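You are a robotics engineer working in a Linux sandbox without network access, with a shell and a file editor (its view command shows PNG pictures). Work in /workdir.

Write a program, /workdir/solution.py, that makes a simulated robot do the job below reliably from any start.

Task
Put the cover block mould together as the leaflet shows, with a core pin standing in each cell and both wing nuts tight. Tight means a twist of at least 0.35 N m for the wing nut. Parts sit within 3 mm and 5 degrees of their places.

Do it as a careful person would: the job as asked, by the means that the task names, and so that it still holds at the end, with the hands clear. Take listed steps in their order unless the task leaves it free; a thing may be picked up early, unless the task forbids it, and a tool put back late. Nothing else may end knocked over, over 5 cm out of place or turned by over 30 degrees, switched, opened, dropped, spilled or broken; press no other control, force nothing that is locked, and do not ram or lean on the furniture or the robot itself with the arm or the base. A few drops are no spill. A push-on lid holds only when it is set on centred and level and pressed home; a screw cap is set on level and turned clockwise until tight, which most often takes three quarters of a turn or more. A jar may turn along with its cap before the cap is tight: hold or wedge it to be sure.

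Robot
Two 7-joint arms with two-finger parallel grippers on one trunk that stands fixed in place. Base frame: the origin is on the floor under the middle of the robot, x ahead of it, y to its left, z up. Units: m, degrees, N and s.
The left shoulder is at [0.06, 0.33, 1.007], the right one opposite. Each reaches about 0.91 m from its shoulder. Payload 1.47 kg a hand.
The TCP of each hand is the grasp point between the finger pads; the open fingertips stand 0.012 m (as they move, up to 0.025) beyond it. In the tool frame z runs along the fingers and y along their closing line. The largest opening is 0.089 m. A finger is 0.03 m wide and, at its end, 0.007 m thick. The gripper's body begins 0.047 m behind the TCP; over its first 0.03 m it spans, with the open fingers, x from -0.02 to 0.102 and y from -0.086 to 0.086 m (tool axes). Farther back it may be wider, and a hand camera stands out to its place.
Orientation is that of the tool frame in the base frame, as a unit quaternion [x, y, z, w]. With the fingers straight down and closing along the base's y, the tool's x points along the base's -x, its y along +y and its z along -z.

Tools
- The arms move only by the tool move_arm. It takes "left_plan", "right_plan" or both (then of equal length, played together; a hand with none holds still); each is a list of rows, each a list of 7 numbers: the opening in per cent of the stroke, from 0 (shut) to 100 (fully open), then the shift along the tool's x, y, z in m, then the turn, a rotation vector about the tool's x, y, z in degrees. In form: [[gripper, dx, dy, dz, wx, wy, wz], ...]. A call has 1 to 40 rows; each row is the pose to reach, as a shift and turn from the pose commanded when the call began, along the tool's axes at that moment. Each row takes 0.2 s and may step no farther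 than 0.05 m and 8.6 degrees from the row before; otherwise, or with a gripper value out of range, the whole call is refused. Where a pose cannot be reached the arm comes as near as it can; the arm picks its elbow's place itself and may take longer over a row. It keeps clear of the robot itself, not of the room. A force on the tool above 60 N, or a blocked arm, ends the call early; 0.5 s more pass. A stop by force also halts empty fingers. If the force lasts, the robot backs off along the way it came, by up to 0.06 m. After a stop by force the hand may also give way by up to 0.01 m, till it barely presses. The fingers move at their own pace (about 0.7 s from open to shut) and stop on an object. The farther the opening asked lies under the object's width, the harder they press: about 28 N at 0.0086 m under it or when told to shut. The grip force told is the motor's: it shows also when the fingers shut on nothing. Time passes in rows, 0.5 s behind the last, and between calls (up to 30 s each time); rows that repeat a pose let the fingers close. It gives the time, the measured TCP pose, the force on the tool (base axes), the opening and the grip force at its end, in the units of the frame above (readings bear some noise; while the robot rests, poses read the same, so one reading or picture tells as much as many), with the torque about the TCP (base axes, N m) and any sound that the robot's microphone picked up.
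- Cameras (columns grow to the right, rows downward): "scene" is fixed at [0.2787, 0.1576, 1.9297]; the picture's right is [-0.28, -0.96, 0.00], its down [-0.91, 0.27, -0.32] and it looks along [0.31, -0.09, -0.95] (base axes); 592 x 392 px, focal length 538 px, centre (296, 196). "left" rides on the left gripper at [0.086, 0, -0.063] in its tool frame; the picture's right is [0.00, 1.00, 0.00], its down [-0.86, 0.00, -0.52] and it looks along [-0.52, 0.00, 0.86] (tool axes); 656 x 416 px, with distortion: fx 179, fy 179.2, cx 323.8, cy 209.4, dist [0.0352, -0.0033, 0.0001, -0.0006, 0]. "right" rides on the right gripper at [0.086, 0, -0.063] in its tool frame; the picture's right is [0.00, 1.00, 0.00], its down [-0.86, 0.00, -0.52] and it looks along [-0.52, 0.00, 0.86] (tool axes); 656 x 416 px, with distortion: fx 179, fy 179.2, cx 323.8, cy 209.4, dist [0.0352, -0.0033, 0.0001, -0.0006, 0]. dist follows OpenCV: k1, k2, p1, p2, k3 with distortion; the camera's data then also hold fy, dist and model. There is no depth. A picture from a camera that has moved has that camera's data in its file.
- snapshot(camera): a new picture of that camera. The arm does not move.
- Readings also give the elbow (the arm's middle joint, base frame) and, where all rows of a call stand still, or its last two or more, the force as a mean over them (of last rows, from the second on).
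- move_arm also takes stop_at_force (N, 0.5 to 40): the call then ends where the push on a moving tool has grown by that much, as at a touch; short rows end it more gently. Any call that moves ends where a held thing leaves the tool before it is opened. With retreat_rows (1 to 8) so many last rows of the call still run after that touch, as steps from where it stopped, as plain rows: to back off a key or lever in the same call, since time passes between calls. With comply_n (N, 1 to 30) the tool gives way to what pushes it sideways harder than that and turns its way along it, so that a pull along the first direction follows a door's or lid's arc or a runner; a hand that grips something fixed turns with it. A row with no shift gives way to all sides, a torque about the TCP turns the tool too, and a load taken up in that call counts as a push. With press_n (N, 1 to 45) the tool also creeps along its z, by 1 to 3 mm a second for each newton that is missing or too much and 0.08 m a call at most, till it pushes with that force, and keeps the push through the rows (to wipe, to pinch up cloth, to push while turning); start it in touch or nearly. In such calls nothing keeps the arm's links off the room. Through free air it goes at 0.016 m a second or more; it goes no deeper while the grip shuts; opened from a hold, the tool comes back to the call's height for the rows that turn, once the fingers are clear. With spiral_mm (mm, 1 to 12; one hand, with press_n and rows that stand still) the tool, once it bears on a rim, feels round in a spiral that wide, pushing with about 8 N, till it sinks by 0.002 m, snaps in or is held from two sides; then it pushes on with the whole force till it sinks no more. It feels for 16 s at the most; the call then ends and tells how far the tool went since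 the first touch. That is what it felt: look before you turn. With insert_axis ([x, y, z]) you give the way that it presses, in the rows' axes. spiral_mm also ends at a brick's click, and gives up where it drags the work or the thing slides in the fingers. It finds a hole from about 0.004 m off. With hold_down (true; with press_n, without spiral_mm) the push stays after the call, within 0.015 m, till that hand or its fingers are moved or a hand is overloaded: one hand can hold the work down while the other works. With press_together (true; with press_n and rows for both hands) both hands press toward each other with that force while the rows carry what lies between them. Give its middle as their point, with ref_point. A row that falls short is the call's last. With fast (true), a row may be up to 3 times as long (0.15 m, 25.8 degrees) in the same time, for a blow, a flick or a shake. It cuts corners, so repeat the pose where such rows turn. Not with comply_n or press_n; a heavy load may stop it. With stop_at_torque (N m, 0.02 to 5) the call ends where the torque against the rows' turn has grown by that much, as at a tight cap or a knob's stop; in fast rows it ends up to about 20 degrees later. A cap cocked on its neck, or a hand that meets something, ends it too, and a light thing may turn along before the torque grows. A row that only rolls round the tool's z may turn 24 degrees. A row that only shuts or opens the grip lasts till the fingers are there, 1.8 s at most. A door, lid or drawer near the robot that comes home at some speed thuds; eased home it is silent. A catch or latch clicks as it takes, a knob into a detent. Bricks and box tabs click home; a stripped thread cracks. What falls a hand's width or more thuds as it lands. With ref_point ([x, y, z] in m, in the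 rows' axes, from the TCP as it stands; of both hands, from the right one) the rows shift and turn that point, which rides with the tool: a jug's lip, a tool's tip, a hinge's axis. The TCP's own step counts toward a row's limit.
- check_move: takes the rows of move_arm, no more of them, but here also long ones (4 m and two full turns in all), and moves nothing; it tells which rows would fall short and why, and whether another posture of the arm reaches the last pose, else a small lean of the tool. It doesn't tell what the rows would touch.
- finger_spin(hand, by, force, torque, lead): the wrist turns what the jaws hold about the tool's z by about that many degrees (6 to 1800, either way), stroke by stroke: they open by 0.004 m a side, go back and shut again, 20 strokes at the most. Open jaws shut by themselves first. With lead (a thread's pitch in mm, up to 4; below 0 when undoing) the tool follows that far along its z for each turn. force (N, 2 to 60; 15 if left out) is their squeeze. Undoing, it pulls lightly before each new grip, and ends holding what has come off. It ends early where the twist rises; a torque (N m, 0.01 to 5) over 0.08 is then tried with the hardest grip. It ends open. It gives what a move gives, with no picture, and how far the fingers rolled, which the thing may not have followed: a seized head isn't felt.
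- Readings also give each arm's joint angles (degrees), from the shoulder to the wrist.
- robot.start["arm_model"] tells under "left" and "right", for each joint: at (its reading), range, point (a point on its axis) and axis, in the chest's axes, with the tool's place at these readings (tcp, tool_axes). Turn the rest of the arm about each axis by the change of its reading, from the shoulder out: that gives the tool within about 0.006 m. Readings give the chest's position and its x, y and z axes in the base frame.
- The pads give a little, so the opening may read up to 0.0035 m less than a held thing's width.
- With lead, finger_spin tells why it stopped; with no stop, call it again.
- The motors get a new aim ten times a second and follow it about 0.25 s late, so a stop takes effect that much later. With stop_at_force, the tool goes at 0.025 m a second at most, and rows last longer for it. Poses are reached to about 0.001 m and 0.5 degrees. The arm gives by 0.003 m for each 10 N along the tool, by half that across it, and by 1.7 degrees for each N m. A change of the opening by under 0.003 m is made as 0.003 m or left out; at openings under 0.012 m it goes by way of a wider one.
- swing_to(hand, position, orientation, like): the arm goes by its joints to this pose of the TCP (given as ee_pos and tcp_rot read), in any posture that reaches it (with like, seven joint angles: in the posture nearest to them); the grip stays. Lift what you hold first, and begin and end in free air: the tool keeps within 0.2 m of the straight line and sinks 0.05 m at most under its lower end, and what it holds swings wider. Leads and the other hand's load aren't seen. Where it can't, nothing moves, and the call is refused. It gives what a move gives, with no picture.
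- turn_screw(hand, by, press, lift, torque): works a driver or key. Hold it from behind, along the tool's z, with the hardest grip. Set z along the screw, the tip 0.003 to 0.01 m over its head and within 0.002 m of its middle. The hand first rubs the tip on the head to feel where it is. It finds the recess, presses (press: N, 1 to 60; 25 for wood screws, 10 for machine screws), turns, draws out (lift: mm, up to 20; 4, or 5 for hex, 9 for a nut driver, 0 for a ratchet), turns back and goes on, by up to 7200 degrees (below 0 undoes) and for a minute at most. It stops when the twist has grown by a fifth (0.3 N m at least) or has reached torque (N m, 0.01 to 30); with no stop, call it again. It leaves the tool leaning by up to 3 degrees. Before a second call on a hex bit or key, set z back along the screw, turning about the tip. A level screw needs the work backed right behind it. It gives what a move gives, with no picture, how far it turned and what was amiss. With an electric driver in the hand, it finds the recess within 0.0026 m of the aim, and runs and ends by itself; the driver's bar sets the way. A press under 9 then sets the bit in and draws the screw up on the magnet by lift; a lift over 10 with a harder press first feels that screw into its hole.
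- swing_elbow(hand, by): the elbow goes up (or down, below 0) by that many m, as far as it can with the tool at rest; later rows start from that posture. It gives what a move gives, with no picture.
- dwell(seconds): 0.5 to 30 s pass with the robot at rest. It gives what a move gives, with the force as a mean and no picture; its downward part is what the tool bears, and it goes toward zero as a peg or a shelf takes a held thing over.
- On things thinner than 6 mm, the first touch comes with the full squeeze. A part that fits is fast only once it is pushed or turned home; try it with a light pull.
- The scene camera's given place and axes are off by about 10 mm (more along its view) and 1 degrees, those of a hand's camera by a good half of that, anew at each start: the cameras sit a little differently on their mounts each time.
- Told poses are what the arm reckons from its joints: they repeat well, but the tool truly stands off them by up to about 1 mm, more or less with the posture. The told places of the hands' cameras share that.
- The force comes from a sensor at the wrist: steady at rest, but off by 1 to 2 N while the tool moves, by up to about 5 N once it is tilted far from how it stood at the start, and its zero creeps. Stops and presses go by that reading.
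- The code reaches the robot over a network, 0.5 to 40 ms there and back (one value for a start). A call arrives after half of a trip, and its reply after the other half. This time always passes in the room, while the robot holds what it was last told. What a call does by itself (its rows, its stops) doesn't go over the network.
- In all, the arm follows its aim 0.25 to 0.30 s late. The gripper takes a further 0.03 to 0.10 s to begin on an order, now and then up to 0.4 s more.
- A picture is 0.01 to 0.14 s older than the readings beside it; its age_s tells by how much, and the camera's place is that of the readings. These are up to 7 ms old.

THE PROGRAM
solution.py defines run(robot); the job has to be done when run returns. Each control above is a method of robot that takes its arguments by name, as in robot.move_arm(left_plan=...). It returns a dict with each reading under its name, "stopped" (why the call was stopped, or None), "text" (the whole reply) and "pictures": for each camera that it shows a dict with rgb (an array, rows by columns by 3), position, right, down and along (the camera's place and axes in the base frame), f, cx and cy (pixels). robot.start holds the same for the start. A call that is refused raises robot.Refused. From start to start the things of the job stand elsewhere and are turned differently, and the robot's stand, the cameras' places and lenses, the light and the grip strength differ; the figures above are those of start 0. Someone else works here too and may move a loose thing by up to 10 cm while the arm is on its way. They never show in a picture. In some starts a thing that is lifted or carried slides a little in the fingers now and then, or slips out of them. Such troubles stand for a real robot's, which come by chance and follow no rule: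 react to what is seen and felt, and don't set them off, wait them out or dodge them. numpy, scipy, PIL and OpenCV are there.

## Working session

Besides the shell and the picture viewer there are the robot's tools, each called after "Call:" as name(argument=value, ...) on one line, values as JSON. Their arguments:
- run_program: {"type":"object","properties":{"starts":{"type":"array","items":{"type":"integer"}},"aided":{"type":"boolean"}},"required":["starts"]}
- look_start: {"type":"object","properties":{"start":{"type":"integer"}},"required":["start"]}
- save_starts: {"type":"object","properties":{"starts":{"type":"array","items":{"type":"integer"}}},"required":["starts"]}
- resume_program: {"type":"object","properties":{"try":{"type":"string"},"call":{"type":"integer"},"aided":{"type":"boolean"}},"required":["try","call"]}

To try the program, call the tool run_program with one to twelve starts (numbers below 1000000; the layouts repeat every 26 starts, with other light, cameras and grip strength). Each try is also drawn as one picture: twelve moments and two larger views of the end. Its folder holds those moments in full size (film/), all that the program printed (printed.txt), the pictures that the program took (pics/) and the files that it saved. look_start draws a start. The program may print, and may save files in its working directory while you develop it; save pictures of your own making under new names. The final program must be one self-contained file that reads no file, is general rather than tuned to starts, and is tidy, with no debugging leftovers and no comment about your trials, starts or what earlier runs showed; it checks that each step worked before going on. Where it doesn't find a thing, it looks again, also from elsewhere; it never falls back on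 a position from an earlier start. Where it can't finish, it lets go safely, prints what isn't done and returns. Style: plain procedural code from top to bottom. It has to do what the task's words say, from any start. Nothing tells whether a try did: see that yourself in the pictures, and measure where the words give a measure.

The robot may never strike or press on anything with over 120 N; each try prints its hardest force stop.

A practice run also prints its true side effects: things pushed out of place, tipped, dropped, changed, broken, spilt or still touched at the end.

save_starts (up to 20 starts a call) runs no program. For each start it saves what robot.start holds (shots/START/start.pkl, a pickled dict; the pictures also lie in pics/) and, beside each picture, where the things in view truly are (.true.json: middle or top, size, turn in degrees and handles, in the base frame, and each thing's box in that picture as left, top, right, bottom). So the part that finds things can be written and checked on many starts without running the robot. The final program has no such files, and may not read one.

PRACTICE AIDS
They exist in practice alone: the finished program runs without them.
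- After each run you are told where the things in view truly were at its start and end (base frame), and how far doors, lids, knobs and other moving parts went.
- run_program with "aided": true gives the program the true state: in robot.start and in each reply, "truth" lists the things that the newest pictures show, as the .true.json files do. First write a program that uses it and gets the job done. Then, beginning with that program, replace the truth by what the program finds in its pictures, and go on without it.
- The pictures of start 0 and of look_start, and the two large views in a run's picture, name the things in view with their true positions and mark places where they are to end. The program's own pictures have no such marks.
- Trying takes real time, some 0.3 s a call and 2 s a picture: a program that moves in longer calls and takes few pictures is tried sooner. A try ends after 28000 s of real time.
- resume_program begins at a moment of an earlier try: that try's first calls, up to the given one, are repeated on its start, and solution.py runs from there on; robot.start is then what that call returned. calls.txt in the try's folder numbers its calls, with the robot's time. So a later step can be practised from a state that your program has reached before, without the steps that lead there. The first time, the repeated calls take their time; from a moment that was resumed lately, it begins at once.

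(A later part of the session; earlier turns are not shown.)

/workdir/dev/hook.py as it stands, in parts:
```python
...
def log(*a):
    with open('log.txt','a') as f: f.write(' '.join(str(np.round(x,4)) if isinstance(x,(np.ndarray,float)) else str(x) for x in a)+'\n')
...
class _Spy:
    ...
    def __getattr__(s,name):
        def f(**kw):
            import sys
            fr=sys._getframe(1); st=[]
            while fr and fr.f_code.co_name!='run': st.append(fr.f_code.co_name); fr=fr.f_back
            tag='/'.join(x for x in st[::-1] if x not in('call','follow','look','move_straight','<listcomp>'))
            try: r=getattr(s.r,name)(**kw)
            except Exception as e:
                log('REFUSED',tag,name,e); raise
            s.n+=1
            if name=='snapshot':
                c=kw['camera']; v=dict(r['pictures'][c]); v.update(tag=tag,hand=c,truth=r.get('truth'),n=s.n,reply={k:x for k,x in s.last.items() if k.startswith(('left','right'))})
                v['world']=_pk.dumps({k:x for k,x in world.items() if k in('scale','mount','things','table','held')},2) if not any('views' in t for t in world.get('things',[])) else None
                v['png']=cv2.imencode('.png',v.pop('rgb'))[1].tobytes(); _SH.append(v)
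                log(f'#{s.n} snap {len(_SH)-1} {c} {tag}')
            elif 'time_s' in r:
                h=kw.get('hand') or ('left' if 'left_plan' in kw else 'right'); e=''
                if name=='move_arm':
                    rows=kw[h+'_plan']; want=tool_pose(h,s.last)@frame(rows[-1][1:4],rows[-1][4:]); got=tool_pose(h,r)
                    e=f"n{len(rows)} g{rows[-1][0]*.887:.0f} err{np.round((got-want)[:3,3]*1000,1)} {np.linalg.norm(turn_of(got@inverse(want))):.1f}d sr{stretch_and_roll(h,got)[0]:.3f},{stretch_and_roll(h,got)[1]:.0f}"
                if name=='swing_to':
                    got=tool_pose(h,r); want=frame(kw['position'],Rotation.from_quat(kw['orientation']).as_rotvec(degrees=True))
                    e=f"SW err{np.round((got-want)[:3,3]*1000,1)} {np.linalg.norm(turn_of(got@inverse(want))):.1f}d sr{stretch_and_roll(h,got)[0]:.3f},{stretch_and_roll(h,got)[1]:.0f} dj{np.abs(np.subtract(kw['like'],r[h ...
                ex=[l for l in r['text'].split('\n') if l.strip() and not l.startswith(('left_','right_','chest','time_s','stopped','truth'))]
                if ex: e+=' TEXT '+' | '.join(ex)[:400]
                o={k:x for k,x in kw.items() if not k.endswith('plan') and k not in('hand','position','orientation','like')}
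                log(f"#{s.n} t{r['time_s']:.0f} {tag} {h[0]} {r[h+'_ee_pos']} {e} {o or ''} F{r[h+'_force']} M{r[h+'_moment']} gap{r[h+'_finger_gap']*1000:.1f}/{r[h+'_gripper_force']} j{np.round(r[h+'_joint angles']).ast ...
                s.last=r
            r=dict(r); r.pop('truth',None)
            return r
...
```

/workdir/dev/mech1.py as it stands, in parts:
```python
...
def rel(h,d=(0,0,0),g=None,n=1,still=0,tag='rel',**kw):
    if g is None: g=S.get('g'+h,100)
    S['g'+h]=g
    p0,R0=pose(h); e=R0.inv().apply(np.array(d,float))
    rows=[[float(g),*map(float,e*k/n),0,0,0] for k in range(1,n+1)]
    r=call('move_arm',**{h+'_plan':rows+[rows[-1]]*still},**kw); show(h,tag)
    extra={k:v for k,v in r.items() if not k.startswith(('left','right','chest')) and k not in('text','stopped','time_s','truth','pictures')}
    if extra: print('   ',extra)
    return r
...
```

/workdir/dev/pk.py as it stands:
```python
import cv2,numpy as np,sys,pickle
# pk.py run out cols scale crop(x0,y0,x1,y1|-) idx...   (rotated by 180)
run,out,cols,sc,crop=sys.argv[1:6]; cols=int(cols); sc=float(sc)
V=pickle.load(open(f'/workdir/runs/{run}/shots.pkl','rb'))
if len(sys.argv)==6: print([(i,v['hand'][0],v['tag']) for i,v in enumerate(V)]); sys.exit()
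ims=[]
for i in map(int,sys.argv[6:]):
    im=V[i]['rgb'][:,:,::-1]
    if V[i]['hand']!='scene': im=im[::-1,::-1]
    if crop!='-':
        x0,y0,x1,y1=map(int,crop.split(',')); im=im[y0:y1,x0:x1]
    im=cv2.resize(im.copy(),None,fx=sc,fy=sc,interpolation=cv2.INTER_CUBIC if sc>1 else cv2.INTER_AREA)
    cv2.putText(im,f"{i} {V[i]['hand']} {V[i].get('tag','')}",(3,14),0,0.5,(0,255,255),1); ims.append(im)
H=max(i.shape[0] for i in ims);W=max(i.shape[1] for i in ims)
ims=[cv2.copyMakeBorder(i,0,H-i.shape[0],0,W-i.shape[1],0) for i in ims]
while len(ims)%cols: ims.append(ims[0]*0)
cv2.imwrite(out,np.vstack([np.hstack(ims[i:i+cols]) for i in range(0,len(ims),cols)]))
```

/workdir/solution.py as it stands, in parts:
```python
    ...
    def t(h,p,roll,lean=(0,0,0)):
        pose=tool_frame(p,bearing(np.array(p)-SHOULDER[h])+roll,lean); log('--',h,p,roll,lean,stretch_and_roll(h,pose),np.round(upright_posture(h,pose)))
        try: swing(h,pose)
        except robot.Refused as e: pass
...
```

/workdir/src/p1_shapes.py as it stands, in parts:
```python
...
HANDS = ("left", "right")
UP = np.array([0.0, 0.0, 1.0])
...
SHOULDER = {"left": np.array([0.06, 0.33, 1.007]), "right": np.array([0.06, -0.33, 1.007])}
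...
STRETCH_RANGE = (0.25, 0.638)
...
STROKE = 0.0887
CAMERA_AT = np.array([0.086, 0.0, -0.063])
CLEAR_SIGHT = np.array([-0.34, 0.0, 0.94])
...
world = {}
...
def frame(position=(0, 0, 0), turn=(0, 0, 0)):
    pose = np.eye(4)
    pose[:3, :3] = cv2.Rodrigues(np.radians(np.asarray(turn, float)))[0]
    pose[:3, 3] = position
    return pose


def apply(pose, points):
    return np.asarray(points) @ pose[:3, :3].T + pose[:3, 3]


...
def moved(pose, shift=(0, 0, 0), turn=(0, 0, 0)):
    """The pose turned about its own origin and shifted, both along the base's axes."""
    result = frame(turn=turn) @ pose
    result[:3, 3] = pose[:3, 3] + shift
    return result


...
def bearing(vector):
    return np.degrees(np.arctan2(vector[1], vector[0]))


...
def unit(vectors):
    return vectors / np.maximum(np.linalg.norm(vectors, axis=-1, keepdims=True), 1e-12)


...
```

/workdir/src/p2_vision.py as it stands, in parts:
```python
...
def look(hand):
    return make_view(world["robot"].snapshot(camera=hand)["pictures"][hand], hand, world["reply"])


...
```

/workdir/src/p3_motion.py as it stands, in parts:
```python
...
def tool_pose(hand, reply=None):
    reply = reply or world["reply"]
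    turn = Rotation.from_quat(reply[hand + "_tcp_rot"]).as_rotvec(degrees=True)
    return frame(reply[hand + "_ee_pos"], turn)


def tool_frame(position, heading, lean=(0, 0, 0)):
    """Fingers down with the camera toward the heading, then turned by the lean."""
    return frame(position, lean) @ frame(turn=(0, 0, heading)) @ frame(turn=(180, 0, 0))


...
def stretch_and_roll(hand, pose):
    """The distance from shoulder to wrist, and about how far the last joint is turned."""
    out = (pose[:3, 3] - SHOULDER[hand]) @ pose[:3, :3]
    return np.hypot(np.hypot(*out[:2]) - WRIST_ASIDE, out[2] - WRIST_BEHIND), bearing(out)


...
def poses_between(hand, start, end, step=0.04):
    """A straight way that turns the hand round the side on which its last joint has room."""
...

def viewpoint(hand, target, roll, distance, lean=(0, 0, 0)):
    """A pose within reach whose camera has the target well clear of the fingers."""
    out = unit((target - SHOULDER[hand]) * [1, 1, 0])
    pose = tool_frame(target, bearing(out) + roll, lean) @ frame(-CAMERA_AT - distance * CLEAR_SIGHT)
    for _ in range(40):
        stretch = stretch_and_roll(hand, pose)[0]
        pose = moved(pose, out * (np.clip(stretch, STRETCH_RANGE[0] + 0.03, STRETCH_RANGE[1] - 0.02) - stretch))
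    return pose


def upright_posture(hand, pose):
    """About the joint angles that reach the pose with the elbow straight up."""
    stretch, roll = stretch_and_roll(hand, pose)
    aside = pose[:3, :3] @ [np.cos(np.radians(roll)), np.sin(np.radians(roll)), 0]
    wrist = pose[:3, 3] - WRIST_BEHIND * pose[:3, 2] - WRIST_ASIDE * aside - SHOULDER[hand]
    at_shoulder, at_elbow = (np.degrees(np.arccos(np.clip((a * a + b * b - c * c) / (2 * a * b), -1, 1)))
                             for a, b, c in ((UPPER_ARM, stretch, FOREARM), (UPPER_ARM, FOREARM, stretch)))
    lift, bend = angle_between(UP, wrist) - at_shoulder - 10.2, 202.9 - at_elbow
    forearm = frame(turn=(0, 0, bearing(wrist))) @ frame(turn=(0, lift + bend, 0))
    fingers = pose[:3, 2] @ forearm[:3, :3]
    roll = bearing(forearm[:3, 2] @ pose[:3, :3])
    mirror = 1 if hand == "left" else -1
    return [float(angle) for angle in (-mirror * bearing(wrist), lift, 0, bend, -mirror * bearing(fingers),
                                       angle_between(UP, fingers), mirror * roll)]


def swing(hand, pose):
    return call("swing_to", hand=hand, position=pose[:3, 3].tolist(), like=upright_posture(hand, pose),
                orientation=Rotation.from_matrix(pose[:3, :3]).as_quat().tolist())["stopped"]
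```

```bash
cd /workdir && sed 's/F\[.*gap/gap/' $(ls -d runs/* | tail -1)/log.txt | cut -c1-400
```

```text
-- left [0.36, 0.3, 1.07] -130 (0, 0, 0) (np.float64(0.38333871076071724), np.float64(-130.0)) [   6.  -35.    0.  131.   -0.   84. -130.]
#1 t2 t/swing l [0.3595, 0.3001, 1.0704] SW err[-0.5  0.1  0.4] 0.3d sr0.383,-130 dj0  gap88.7/0.0 j[5, -35, 0, 131, 0, 84, -130]
-- left [0.36, 0.3, 1.07] -40 (0, 0, 0) (np.float64(0.38333871076071724), np.float64(-40.0)) [  6. -35.   0. 131.   0.  84. -40.]
#2 t4 t/swing l [0.3598, 0.2999, 1.0701] SW err[-0.2 -0.1  0.1] 0.3d sr0.384,-40 dj1  gap88.7/0.1 j[4, -35, 1, 131, 0, 84, -40]
-- left [0.36, 0.3, 1.07] 150 (0, 0, 0) (np.float64(0.38333871076071724), np.float64(150.0)) [  6. -35.   0. 131.  -0.  84. 150.]
#3 t9 t/swing l [0.36, 0.2995, 1.0699] SW err[ 0.  -0.5 -0.1] 0.2d sr0.384,150 dj1  gap88.7/0.1 j[4, -35, 1, 131, 1, 84, 149]
-- left [0.36, 0.3, 1.07] -150 (0, 0, 0) (np.float64(0.38333871076071724), np.float64(-149.99999999999997)) [   6.  -35.    0.  131.   -0.   84. -150.]
#4 t16 t/swing l [0.3594, 0.3, 1.0696] SW err[-0.6  0.  -0.4] 0.2d sr0.383,-150 dj2  gap88.7/0.0 j[8, -35, -1, 131, -1, 84, -149]
-- left [0.25, 0.5, 1.07] 100 (0, 0, 0) (np.float64(0.35794336381150427), np.float64(100.00000000000001)) [-42. -44.   0. 137.  -0.  88. 100.]
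#5 t21 t/swing l [0.2498, 0.4999, 1.0699] SW err[-0.2 -0.1 -0.1] 0.2d sr0.358,100 dj0  gap88.7/0.1 j[-42, -44, 0, 136, 0, 88, 100]
-- left [0.12, 0.6, 1.07] 100 (0, 0, 0) (np.float64(0.3692355308942309), np.float64(99.99999999999999)) [-77. -40.   0. 134.  -0.  86. 100.]
#6 t23 t/swing l [0.1195, 0.6002, 1.0703] SW err[-0.5  0.2  0.3] 0.3d sr0.369,100 dj1  gap88.7/0.0 j[-77, -40, -1, 134, 0, 86, 100]
-- left [0.26, 0.45, 1.07] 100 (0, 0, 0) (np.float64(0.3475971986068655), np.float64(100.00000000000001)) [-31. -49.   0. 139.  -0.  90. 100.]
#7 t24 t/swing l [0.2604, 0.4496, 1.0699] SW err[ 0.4 -0.4 -0.1] 0.3d sr0.348,100 dj1  gap88.7/0.1 j[-32, -48, 1, 139, 0, 90, 99]
-- right [0.4, -0.4, 1.07] -120 (0, 0, 0) (np.float64(0.4118398632096733), np.float64(-120.00000000000001)) [-12. -26.   0. 125.   0.  81. 120.]
#8 t26 t/swing r [0.3996, -0.401, 1.0703] SW err[-0.4 -1.   0.3] 0.3d sr0.411,-120 dj0  gap88.7/0.1 j[-12, -26, 0, 125, 0, 81, 120]
-- right [0.28, -0.4, 1.07] -120 (0, 0, 0) (np.float64(0.34653149207962314), np.float64(-120.00000000000001)) [-18. -49.   0. 139.   0.  90. 120.]
#9 t28 t/swing r [0.2807, -0.4002, 1.0702] SW err[ 0.7 -0.2  0.2] 0.2d sr0.347,-120 dj2  gap88.7/0.0 j[-16, -49, -1, 139, -1, 90, 121]
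-- right [0.24, -0.4, 1.07] -120 (0, 0, 0) (np.float64(0.3313908930069467), np.float64(-120.00000000000001)) [-21. -57.   0. 142.   0.  95. 120.]
#10 t29 t/swing r [0.2406, -0.3997, 1.0698] SW err[ 0.6  0.3 -0.2] 0.3d sr0.331,-120 dj1  gap88.7/0.2 j[-22, -57, 0, 142, 0, 95, 120]
-- right [0.24, -0.4, 1.0] -120 (0, 0, 0) (np.float64(0.2670579037735853), np.float64(-120.00000000000001)) [-21. -61.   0. 155.   0.  86. 120.]
#11 t30 t/swing r [0.2405, -0.4001, 1.0] SW err[ 0.5 -0.1  0. ] 0.2d sr0.267,-120 dj0  gap88.7/0.1 j[-21, -61, 0, 155, 0, 86, 120]
-- right [0.55, -0.4, 1.0] -60 (0, 0, 0) (np.float64(0.4828455638004262), np.float64(-59.99999999999999)) [ -8.   4.   0. 107.  -0.  69.  60.]
#12 t33 t/swing r [0.5493, -0.4009, 1.0] SW err[-0.7 -0.9  0. ] 0.3d sr0.483,-60 dj0  gap88.7/0.0 j[-8, 4, 0, 107, 0, 69, 60]
-- right [0.55, -0.4, 0.85] -60 (0, 0, 0) (np.float64(0.42853219071821363), np.float64(-59.99999999999999)) [ -8.  13.   0. 121.  -0.  46.  60.]
#13 t35 t/swing r [0.5496, -0.4007, 0.8504] SW err[-0.4 -0.7  0.4] 0.3d sr0.429,-60 dj0  gap88.7/0.0 j[-8, 14, 0, 120, 0, 46, 60]
-- right [0.55, -0.4, 0.8] -60 (0, 0, 0) (np.float64(0.4208798385308465), np.float64(-59.99999999999999)) [ -8.  19.   0. 122.  -0.  39.  60.]
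#14 t36 t/swing r [0.5497, -0.3997, 0.8] SW err[-0.3  0.3  0. ] 0.3d sr0.421,-60 dj1  gap88.7/0.2 j[-8, 19, 0, 122, 0, 39, 60]
-- right [0.55, -0.4, 0.77] -60 (0, 0, 0) (np.float64(0.4190940687742448), np.float64(-60.00000000000001)) [ -8.  23.   0. 123.  -0.  34.  60.]
#15 t37 t/swing r [0.5501, -0.3998, 0.7695] SW err[ 0.1  0.2 -0.5] 0.4d sr0.420,-60 dj1  gap88.7/0.1 j[-8, 23, -1, 123, 0, 34, 60]
-- right [0.55, -0.4, 0.76] -60 (0, 0, 0) (np.float64(0.4189747468305834), np.float64(-60.00000000000001)) [ -8.  24.   0. 123.  -0.  33.  60.]
#16 t38 t/swing r [0.5498, -0.3997, 0.7599] SW err[-0.2  0.3 -0.1] 0.4d sr0.420,-60 dj1  gap88.7/0.0 j[-8, 24, -1, 123, 0, 33, 60]
#17 t40  r [0.5489, -0.4004, 0.9098] n5 g89 err[-0.9 -0.7 -0.1] 0.2d sr0.445,-60 TEXT right joints allow a turn about the tool's z of: [110.0, -240.0]  gap88.7/0.0 j[-7, 8, -1, 117, 0, 55, 60]
-- right [0.6, -0.2, 0.9] -60 (0, 0, 0) (np.float64(0.49945067825747047), np.float64(-59.99999999999999)) [ 14.  20.   0. 103.  -0.  58.  60.]
#18 t41 t/swing r [0.5996, -0.1994, 0.8994] SW err[-0.4  0.6 -0.6] 0.2d sr0.499,-60 dj0  gap88.7/0.0 j[14, 20, 0, 103, 0, 58, 60]
-- right [0.6, -0.2, 0.83] -60 (0, 0, 0) (np.float64(0.4845110731571026), np.float64(-59.99999999999999)) [ 14.  25.   0. 107.  -0.  48.  60.]
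#19 t42 t/swing r [0.6002, -0.1995, 0.8301] SW err[0.2 0.5 0.1] 0.2d sr0.485,-60 dj0  gap88.7/0.0 j[14, 26, 0, 106, 0, 48, 60]
-- right [0.6, -0.3, 0.83] 30 (0, 0, 0) (np.float64(0.4700738568772157), np.float64(30.000000000000004)) [  3.  23.   0. 110.  -0.  47. -30.]
#20 t44 t/swing r [0.6, -0.3001, 0.8305] SW err[ 0.  -0.1  0.5] 0.3d sr0.469,30 dj0  gap88.7/0.1 j[3, 23, 0, 111, 0, 46, -30]
-- right [0.6, -0.3, 0.95] 30 (20, 0, 0) (np.float64(0.49891357506165157), np.float64(32.257274809401224)) [ -7.  15.   0. 103.  22.  66. -50.]
#21 t46 t/swing r [0.5998, -0.2998, 0.95] SW err[-0.2  0.2  0. ] 0.2d sr0.498,32 dj4  gap88.7/0.1 j[-8, 15, 4, 102, 21, 66, -46]
-- right [0.6, -0.3, 0.95] 60 (-20, -30, 0) (np.float64(0.3809176796292304), np.float64(51.13128802470509)) [ 14.   2.   0. 132. -54.  33.  -6.]
#22 t48 t/swing r [0.6, -0.3001, 0.9507] SW err[ 0.  -0.1  0.7] 0.1d sr0.381,51 dj11  gap88.7/0.0 j[6, 1, 2, 128, -49, 32, -17]
-- right [0.75, -0.3, 0.88] 0 (0, 0, 0) (np.float64(0.6262562705227162), np.float64(-1.2996888600955155e-15)) [ 2. 52.  0. 53. -0. 74.  0.]
#23 t50 t/swing r [0.7503, -0.2998, 0.8803] SW err[0.3 0.2 0.3] 0.2d sr0.627,-0 dj0  gap88.7/0.2 j[2, 52, 0, 53, 0, 74, 0]
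-- right [0.76, -0.3, 0.88] 0 (0, 0, 0) (np.float64(0.636064721975627), np.float64(-1.326609247775963e-15)) [ 2. 57.  0. 46. -0. 78.  0.]
#24 t51 t/swing r [0.7601, -0.3, 0.8805] SW err[0.1 0.  0.5] 0.2d sr0.636,-0 dj0  gap88.7/0.1 j[2, 56, 0, 46, 0, 77, 0]
-- right [0.768, -0.3, 0.88] 0 (0, 0, 0) (np.float64(0.6439157034554847), np.float64(-1.480001223153051e-15)) [ 2. 61.  0. 37. -0. 82.  0.]
#25 t52 t/swing r [0.768, -0.2999, 0.8804] SW err[0.  0.1 0.4] 0.2d sr0.643,-0 dj1  gap88.7/0.1 j[2, 61, 0, 38, 0, 81, 0]
-- right [0.78, -0.3, 0.88] 0 (0, 0, 0) (np.float64(0.6556988952231698), np.float64(-1.3230321250009608e-15)) [ 2. 69.  0. 23. -0. 88.  0.]
REFUSED t/swing swing_to it found no way there; nothing moved
-- right [0.5, -0.3, 0.95] 0 (0, 0, 0) (np.float64(0.4115102984173691), np.float64(-1.511861183893622e-15)) [  4.  -4.   0. 125.  -0.  60.   0.]
#26 t54 t/swing r [0.4995, -0.3001, 0.9506] SW err[-0.5 -0.1  0.6] 0.3d sr0.412,-0 dj1  gap88.7/0.1 j[3, -4, 1, 125, 0, 60, 0]
every row is in reach
-- right [0.5, -0.46, 1.0] -70 (0, 0, 0) (np.float64(0.451816307738573), np.float64(-70.00000000000001)) [-16.  -3.   0. 115.  -0.  68.  70.]
#28 t57 t/swing r [0.5001, -0.4605, 1.0004] SW err[ 0.1 -0.5  0.4] 0.2d sr0.452,-70 dj7  gap88.7/0.0 j[-10, -3, -7, 115, 0, 68, 70]
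-- right [0.5, -0.49, 1.0] -70 (0, 0, 0) (np.float64(0.45979498098916294), np.float64(-70.0)) [-20.  -1.   0. 113.  -0.  68.  70.]
#29 t58 t/swing r [0.5005, -0.4901, 1.0009] SW err[ 0.5 -0.1  0.9] 0.2d sr0.461,-70 dj9  gap88.7/0.0 j[-11, -1, -9, 113, 0, 68, 70]
-- right [0.5, -0.505, 1.0] -70 (0, 0, 0) (np.float64(0.4643547658433963), np.float64(-70.0)) [-22.  -0.   0. 112.  -0.  69.  70.]
#30 t58 t/swing r [0.5003, -0.5051, 1.0002] SW err[ 0.3 -0.1  0.2] 0.2d sr0.464,-70 dj10  gap88.7/0.0 j[-12, 0, -10, 112, 0, 68, 70]
-- right [0.5, -0.52, 1.0] -70 (0, 0, 0) (np.float64(0.46928340866129475), np.float64(-70.0)) [-23.   1.   0. 111.  -0.  69.  70.]
#31 t60 t/swing r [0.4999, -0.5203, 1.001] SW err[-0.1 -0.3  1. ] 0.2d sr0.470,-70 dj10  gap88.7/0.1 j[-13, 1, -10, 111, 0, 69, 70]
#32 snap 0 right 
#33 snap 1 left 
cpu 0.1241
```

```bash
cd /workdir && python3 - <<'E'
s=open('src/p3_motion.py').read()
a=s.index("def viewpoint"); b=s.index("def upright_posture")
s=s[:a]+'''def viewpoint(hand, target, roll, distance, outward=0, sideways=0):
    """A pose that has the target in clear sight; the hand leans outward as far as its reach demands."""
    out = unit((target - SHOULDER[hand]) * [1, 1, 0])
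    for extra in range(0, 200, 5):
        lean = min(outward + extra, 40)
        pose = tool_frame(target - 0.003 * (outward + extra - lean) * out, bearing(out) + roll,
                          lean * np.cross(out, UP) + sideways * out) @ frame(-CAMERA_AT - distance * CLEAR_SIGHT)
        if stretch_and_roll(hand, pose)[0] < STRETCH_RANGE[1] - 0.015:
            break
    return pose


'''+s[b:]
open('src/p3_motion.py','w').write(s)
s=open('dev/hook.py').read()
s=s.replace("('left_','right_','chest'","('left','right','chest'")
open('dev/hook.py','w').write(s)
E
cat > dev/collect.py <<'E'

def park_pose(hand):
    side = 1 if hand == "left" else -1
    return tool_frame((0.30, 0.36*side, 1.07), 7*side+np.clip(stretch_and_roll(hand,tool_pose(hand))[1],-120,120))
def trav(h,pose):
    P=poses_between(h,tool_pose(h),pose,0.015)
    for p in P[::-12][::-1]:
        try: swing(h,p)
        except world['robot'].Refused: pass
def run(robot):
    world.update(robot=robot, reply=robot.start, opening={h:STROKE for h in HANDS}, mount={h:np.eye(4) for h in HANDS+("scene",)}, things=[])
    T=robot.start['truth']
    sd=[t for t in T if t['name']=='mould side'][0]; s=sd['size'][0]/0.25; z0=sd['foot_top_z'][0]
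    P=[t for t in T if t['name']=='core pin']
    a=np.radians(P[0]['yaw']); u=np.array([np.cos(a),np.sin(a),0]); v=np.array([-u[1],u[0],0])
    B=np.mean([p['centre'] for p in P],0)-0.25*s*u-0.04*v; B[2]=z0+0.016*s
    look('left'); look('right'); look("scene")
    for h in HANDS: trav(h,park_pose(h))
    for h in HANDS:
        k=1 if h=="left" else -1
        for roll,d,lo,ls in [(-135,0.28,0,0),(-90,0.22,25,0),(-35,0.22,5,-20),(20,0.24,20,0),(80,0.20,0,0),(135,0.24,10,15)]:
            trav(h,viewpoint(h,B,roll*k,d,lo,ls*k)); look(h)
        for a_,b_,roll in [(0.14,0.10,120),(0.10,-0.18,100),(0.38,-0.15,80),(0.28,0,140),(0.38,0.12,100)]:
            trav(h,viewpoint(h,B-k*a_*u+b_*v,roll*k,0.30)); look(h)
        trav(h,park_pose(h))
E
cat src/p1_shapes.py src/p2_vision.py src/p3_motion.py dev/collect.py dev/hook.py > solution.py; python3 -c "import solution"
```

```text
(no output)
```

Call:
run_program(starts=[0,16,20], aided=true)

```text
start 0: the program ran to its end; ended at 75 s after 68 calls; force stops 0; side effects: none; picture: runs/012_start0/film.png
truly, at the start (base frame, m): mould side middle [0.647, 0.254, 0.757], turned -13.0 degrees; divider plate middle [0.595, -0.158, 0.772], turned -86.0 degrees; end block middle [0.756, 0.151, 0.761], turned -119.0 degrees; mould side middle [0.674, 0.443, 0.757], turned -160.0 degrees; divider plate middle [0.598, -0.204, 0.772], turned -86.0 degrees; end block middle [0.471, -0.251, 0.761], turned -62.0 degrees; core pin middle [0.695, -0.148, 0.779], turned -86.0 degrees; core pin middle [0.698, -0.194, 0.779], turned -86.0 degrees; core pin middle [0.701, -0.24, 0.779], turned -86.0 degrees; wing nut middle [0.489, 0.383, 0.75], turned 13.0 degrees; wing nut middle [0.761, -0.158, 0.75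], turned 61.0 degrees
truly, at the end (base frame, m): mould side middle [0.647, 0.254, 0.757], turned -13.0 degrees; divider plate middle [0.595, -0.158, 0.772], turned -86.0 degrees; end block middle [0.756, 0.151, 0.761], turned -119.0 degrees; mould side middle [0.674, 0.443, 0.757], turned -160.0 degrees; divider plate middle [0.598, -0.204, 0.772], turned -86.0 degrees; end block middle [0.471, -0.251, 0.761], turned -62.0 degrees; core pin middle [0.695, -0.148, 0.779], turned -86.0 degrees; core pin middle [0.698, -0.194, 0.779], turned -86.0 degrees; core pin middle [0.701, -0.24, 0.779], turned -86.0 degrees; wing nut middle [0.489, 0.383, 0.75], turned 13.0 degrees; wing nut middle [0.761, -0.158, 0.75], turned 61.0 degrees

start 16: the program ran to its end; ended at 80 s after 70 calls; force stops 0; side effects: none; picture: runs/012_start16/film.png
truly, at the start (base frame, m): mould side middle [0.398, -0.237, 0.761], turned 21.0 degrees; divider plate middle [0.53, -0.566, 0.777], turned -103.0 degrees; end block middle [0.877, -0.099, 0.766], turned -41.0 degrees; mould side middle [0.67, -0.051, 0.761], turned -20.0 degrees; divider plate middle [0.518, -0.616, 0.777], turned -103.0 degrees; end block middle [0.376, -0.58, 0.766], turned -75.0 degrees; core pin middle [0.629, -0.584, 0.785], turned -103.0 degrees; core pin middle [0.617, -0.634, 0.785], turned -103.0 degrees; core pin middle [0.605, -0.684, 0.785], turned -103.0 degrees; wing nut middle [0.699, 0.069, 0.753], turned -139.0 degrees; wing nut middle [0.608, -0.744, 0.753], turned -39.0 degrees
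truly, at the end (base frame, m): mould side middle [0.398, -0.237, 0.761], turned 21.0 degrees; divider plate middle [0.53, -0.566, 0.777], turned -103.0 degrees; end block middle [0.877, -0.099, 0.766], turned -41.0 degrees; mould side middle [0.67, -0.051, 0.761], turned -20.0 degrees; divider plate middle [0.518, -0.616, 0.777], turned -103.0 degrees; end block middle [0.376, -0.58, 0.766], turned -75.0 degrees; core pin middle [0.629, -0.584, 0.785], turned -103.0 degrees; core pin middle [0.617, -0.634, 0.785], turned -103.0 degrees; core pin middle [0.605, -0.684, 0.785], turned -103.0 degrees; wing nut middle [0.699, 0.069, 0.753], turned -139.0 degrees; wing nut middle [0.608, -0.744, 0.753], turned -39.0 degrees

start 20: the program ran to its end; ended at 70 s after 66 calls; force stops 0; side effects: none; picture: runs/012_start20/film.png
truly, at the start (base frame, m): mould side middle [0.575, 0.224, 0.752], turned 14.0 degrees; divider plate middle [0.597, -0.24, 0.769], turned -99.0 degrees; end block middle [0.762, 0.368, 0.757], turned 50.0 degrees; mould side middle [0.866, 0.232, 0.752], turned -2.0 degrees; divider plate middle [0.589, -0.291, 0.769], turned -99.0 degrees; end block middle [0.521, -0.092, 0.757], turned -75.0 degrees; core pin middle [0.697, -0.249, 0.777], turned -99.0 degrees; core pin middle [0.689, -0.301, 0.777], turned -99.0 degrees; core pin middle [0.681, -0.352, 0.777], turned -99.0 degrees; wing nut middle [0.897, 0.379, 0.744], turned -143.0 degrees; wing nut middle [0.703, -0.484, 0.744], turned -163.0 degrees
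truly, at the end (base frame, m): mould side middle [0.575, 0.224, 0.752], turned 14.0 degrees; divider plate middle [0.597, -0.24, 0.769], turned -99.0 degrees; end block middle [0.762, 0.368, 0.757], turned 50.0 degrees; mould side middle [0.866, 0.232, 0.752], turned -2.0 degrees; divider plate middle [0.589, -0.291, 0.769], turned -99.0 degrees; end block middle [0.521, -0.092, 0.757], turned -75.0 degrees; core pin middle [0.697, -0.249, 0.777], turned -99.0 degrees; core pin middle [0.689, -0.301, 0.777], turned -99.0 degrees; core pin middle [0.681, -0.352, 0.777], turned -99.0 degrees; wing nut middle [0.897, 0.379, 0.744], turned -143.0 degrees; wing nut middle [0.703, -0.484, 0.744], turned -163.0 degrees
```

```bash
cd /workdir && grep -E "STOP|REFUSED|TEXT" runs/012*/log.txt | cut -c1-300; cat > dev/load.py <<'E'
import pickle,cv2,numpy as np,glob
def load(run):
    V=pickle.load(open(sorted(glob.glob(f'/workdir/runs/{run}/shots.pkl'))[-1],'rb'))
    for v in V:
        if 'png' in v: v['rgb']=cv2.imdecode(np.frombuffer(v.pop('png'),np.uint8),1)
    return V
def montage(ims,cols,out):
    H=max(i.shape[0] for i in ims);W=max(i.shape[1] for i in ims)
    ims=[cv2.copyMakeBorder(i,0,H-i.shape[0],0,W-i.shape[1],0) for i in ims]
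    while len(ims)%cols: ims.append(ims[0]*0)
    cv2.imwrite(out,np.vstack([np.hstack(ims[i:i+cols]) for i in range(0,len(ims),cols)]))
E
sed -i "s#^V=pickle.load.*#from load import load; V=load(run)#" dev/pk.py; python3 dev/pk.py 012_start16 tmp/a.png 5 0.6 - $(seq 0 24)
```

```text
(no output)
```

View /workdir/tmp/a.png

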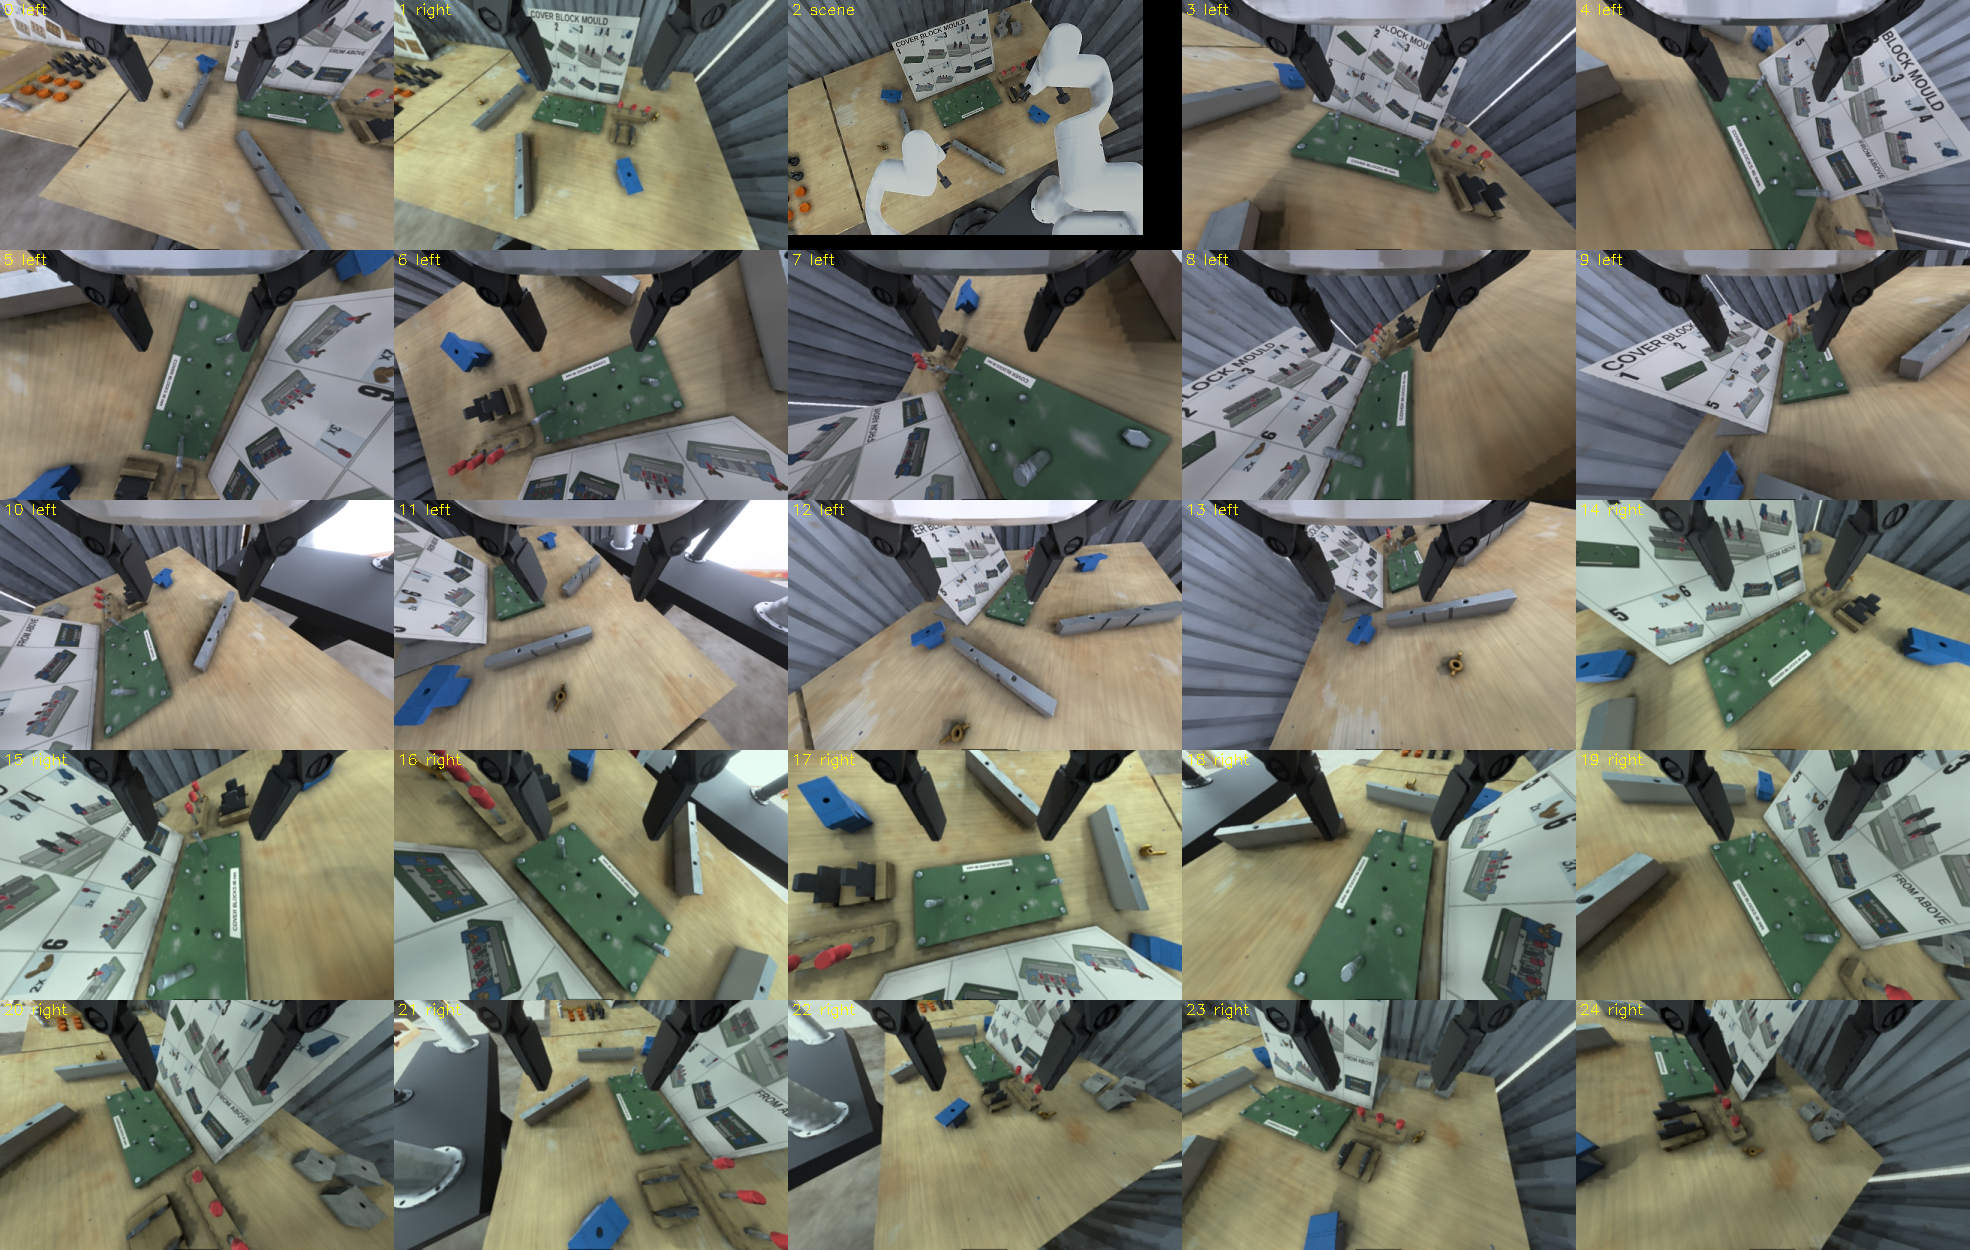

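```bash
cd /workdir && python3 - <<'E'
s=open('src/p3_motion.py').read()
a=s.index("def viewpoint"); b=s.index("def upright_posture")
s=s[:a]+'''def viewpoint(hand, target, roll, height, outward=0, sideways=0):
    """A pose that has the target in clear sight; the hand leans outward as far as its reach demands."""
    out = unit((target - SHOULDER[hand]) * [1, 1, 0])
    for extra in range(0, 200, 5):
        lean = min(outward + extra, 30)
        pose = tool_frame((0, 0, 0), bearing(out) + roll, lean * np.cross(out, UP) + sideways * out)
        camera, sight = apply(pose, [CAMERA_AT, CLEAR_SIGHT])
        distance = (height + max(camera[2], 0)) / -sight[2]
        pose = moved(pose, target - distance * sight - camera - 0.003 * (outward + extra - lean) * out)
        if stretch_and_roll(hand, pose)[0] < STRETCH_RANGE[1] - 0.015:
            break
    return pose


'''+s[b:]
open('src/p3_motion.py','w').write(s)
s=open('dev/collect.py').read()
s=s.replace("[(-135,0.28,0,0),(-90,0.22,25,0),(-35,0.22,5,-20),(20,0.24,20,0),(80,0.20,0,0),(135,0.24,10,15)]","[(-135,0.20,0,0),(-90,0.14,25,0),(-35,0.14,5,-20),(20,0.15,20,0),(80,0.12,0,0),(135,0.16,10,15)]").replace("roll*k,0.30)","roll*k,0.22)")
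open('dev/collect.py','w').write(s)
E
cat src/p1_shapes.py src/p2_vision.py src/p3_motion.py dev/collect.py dev/hook.py > solution.py; python3 -c "import solution"
```

```text
(no output)
```

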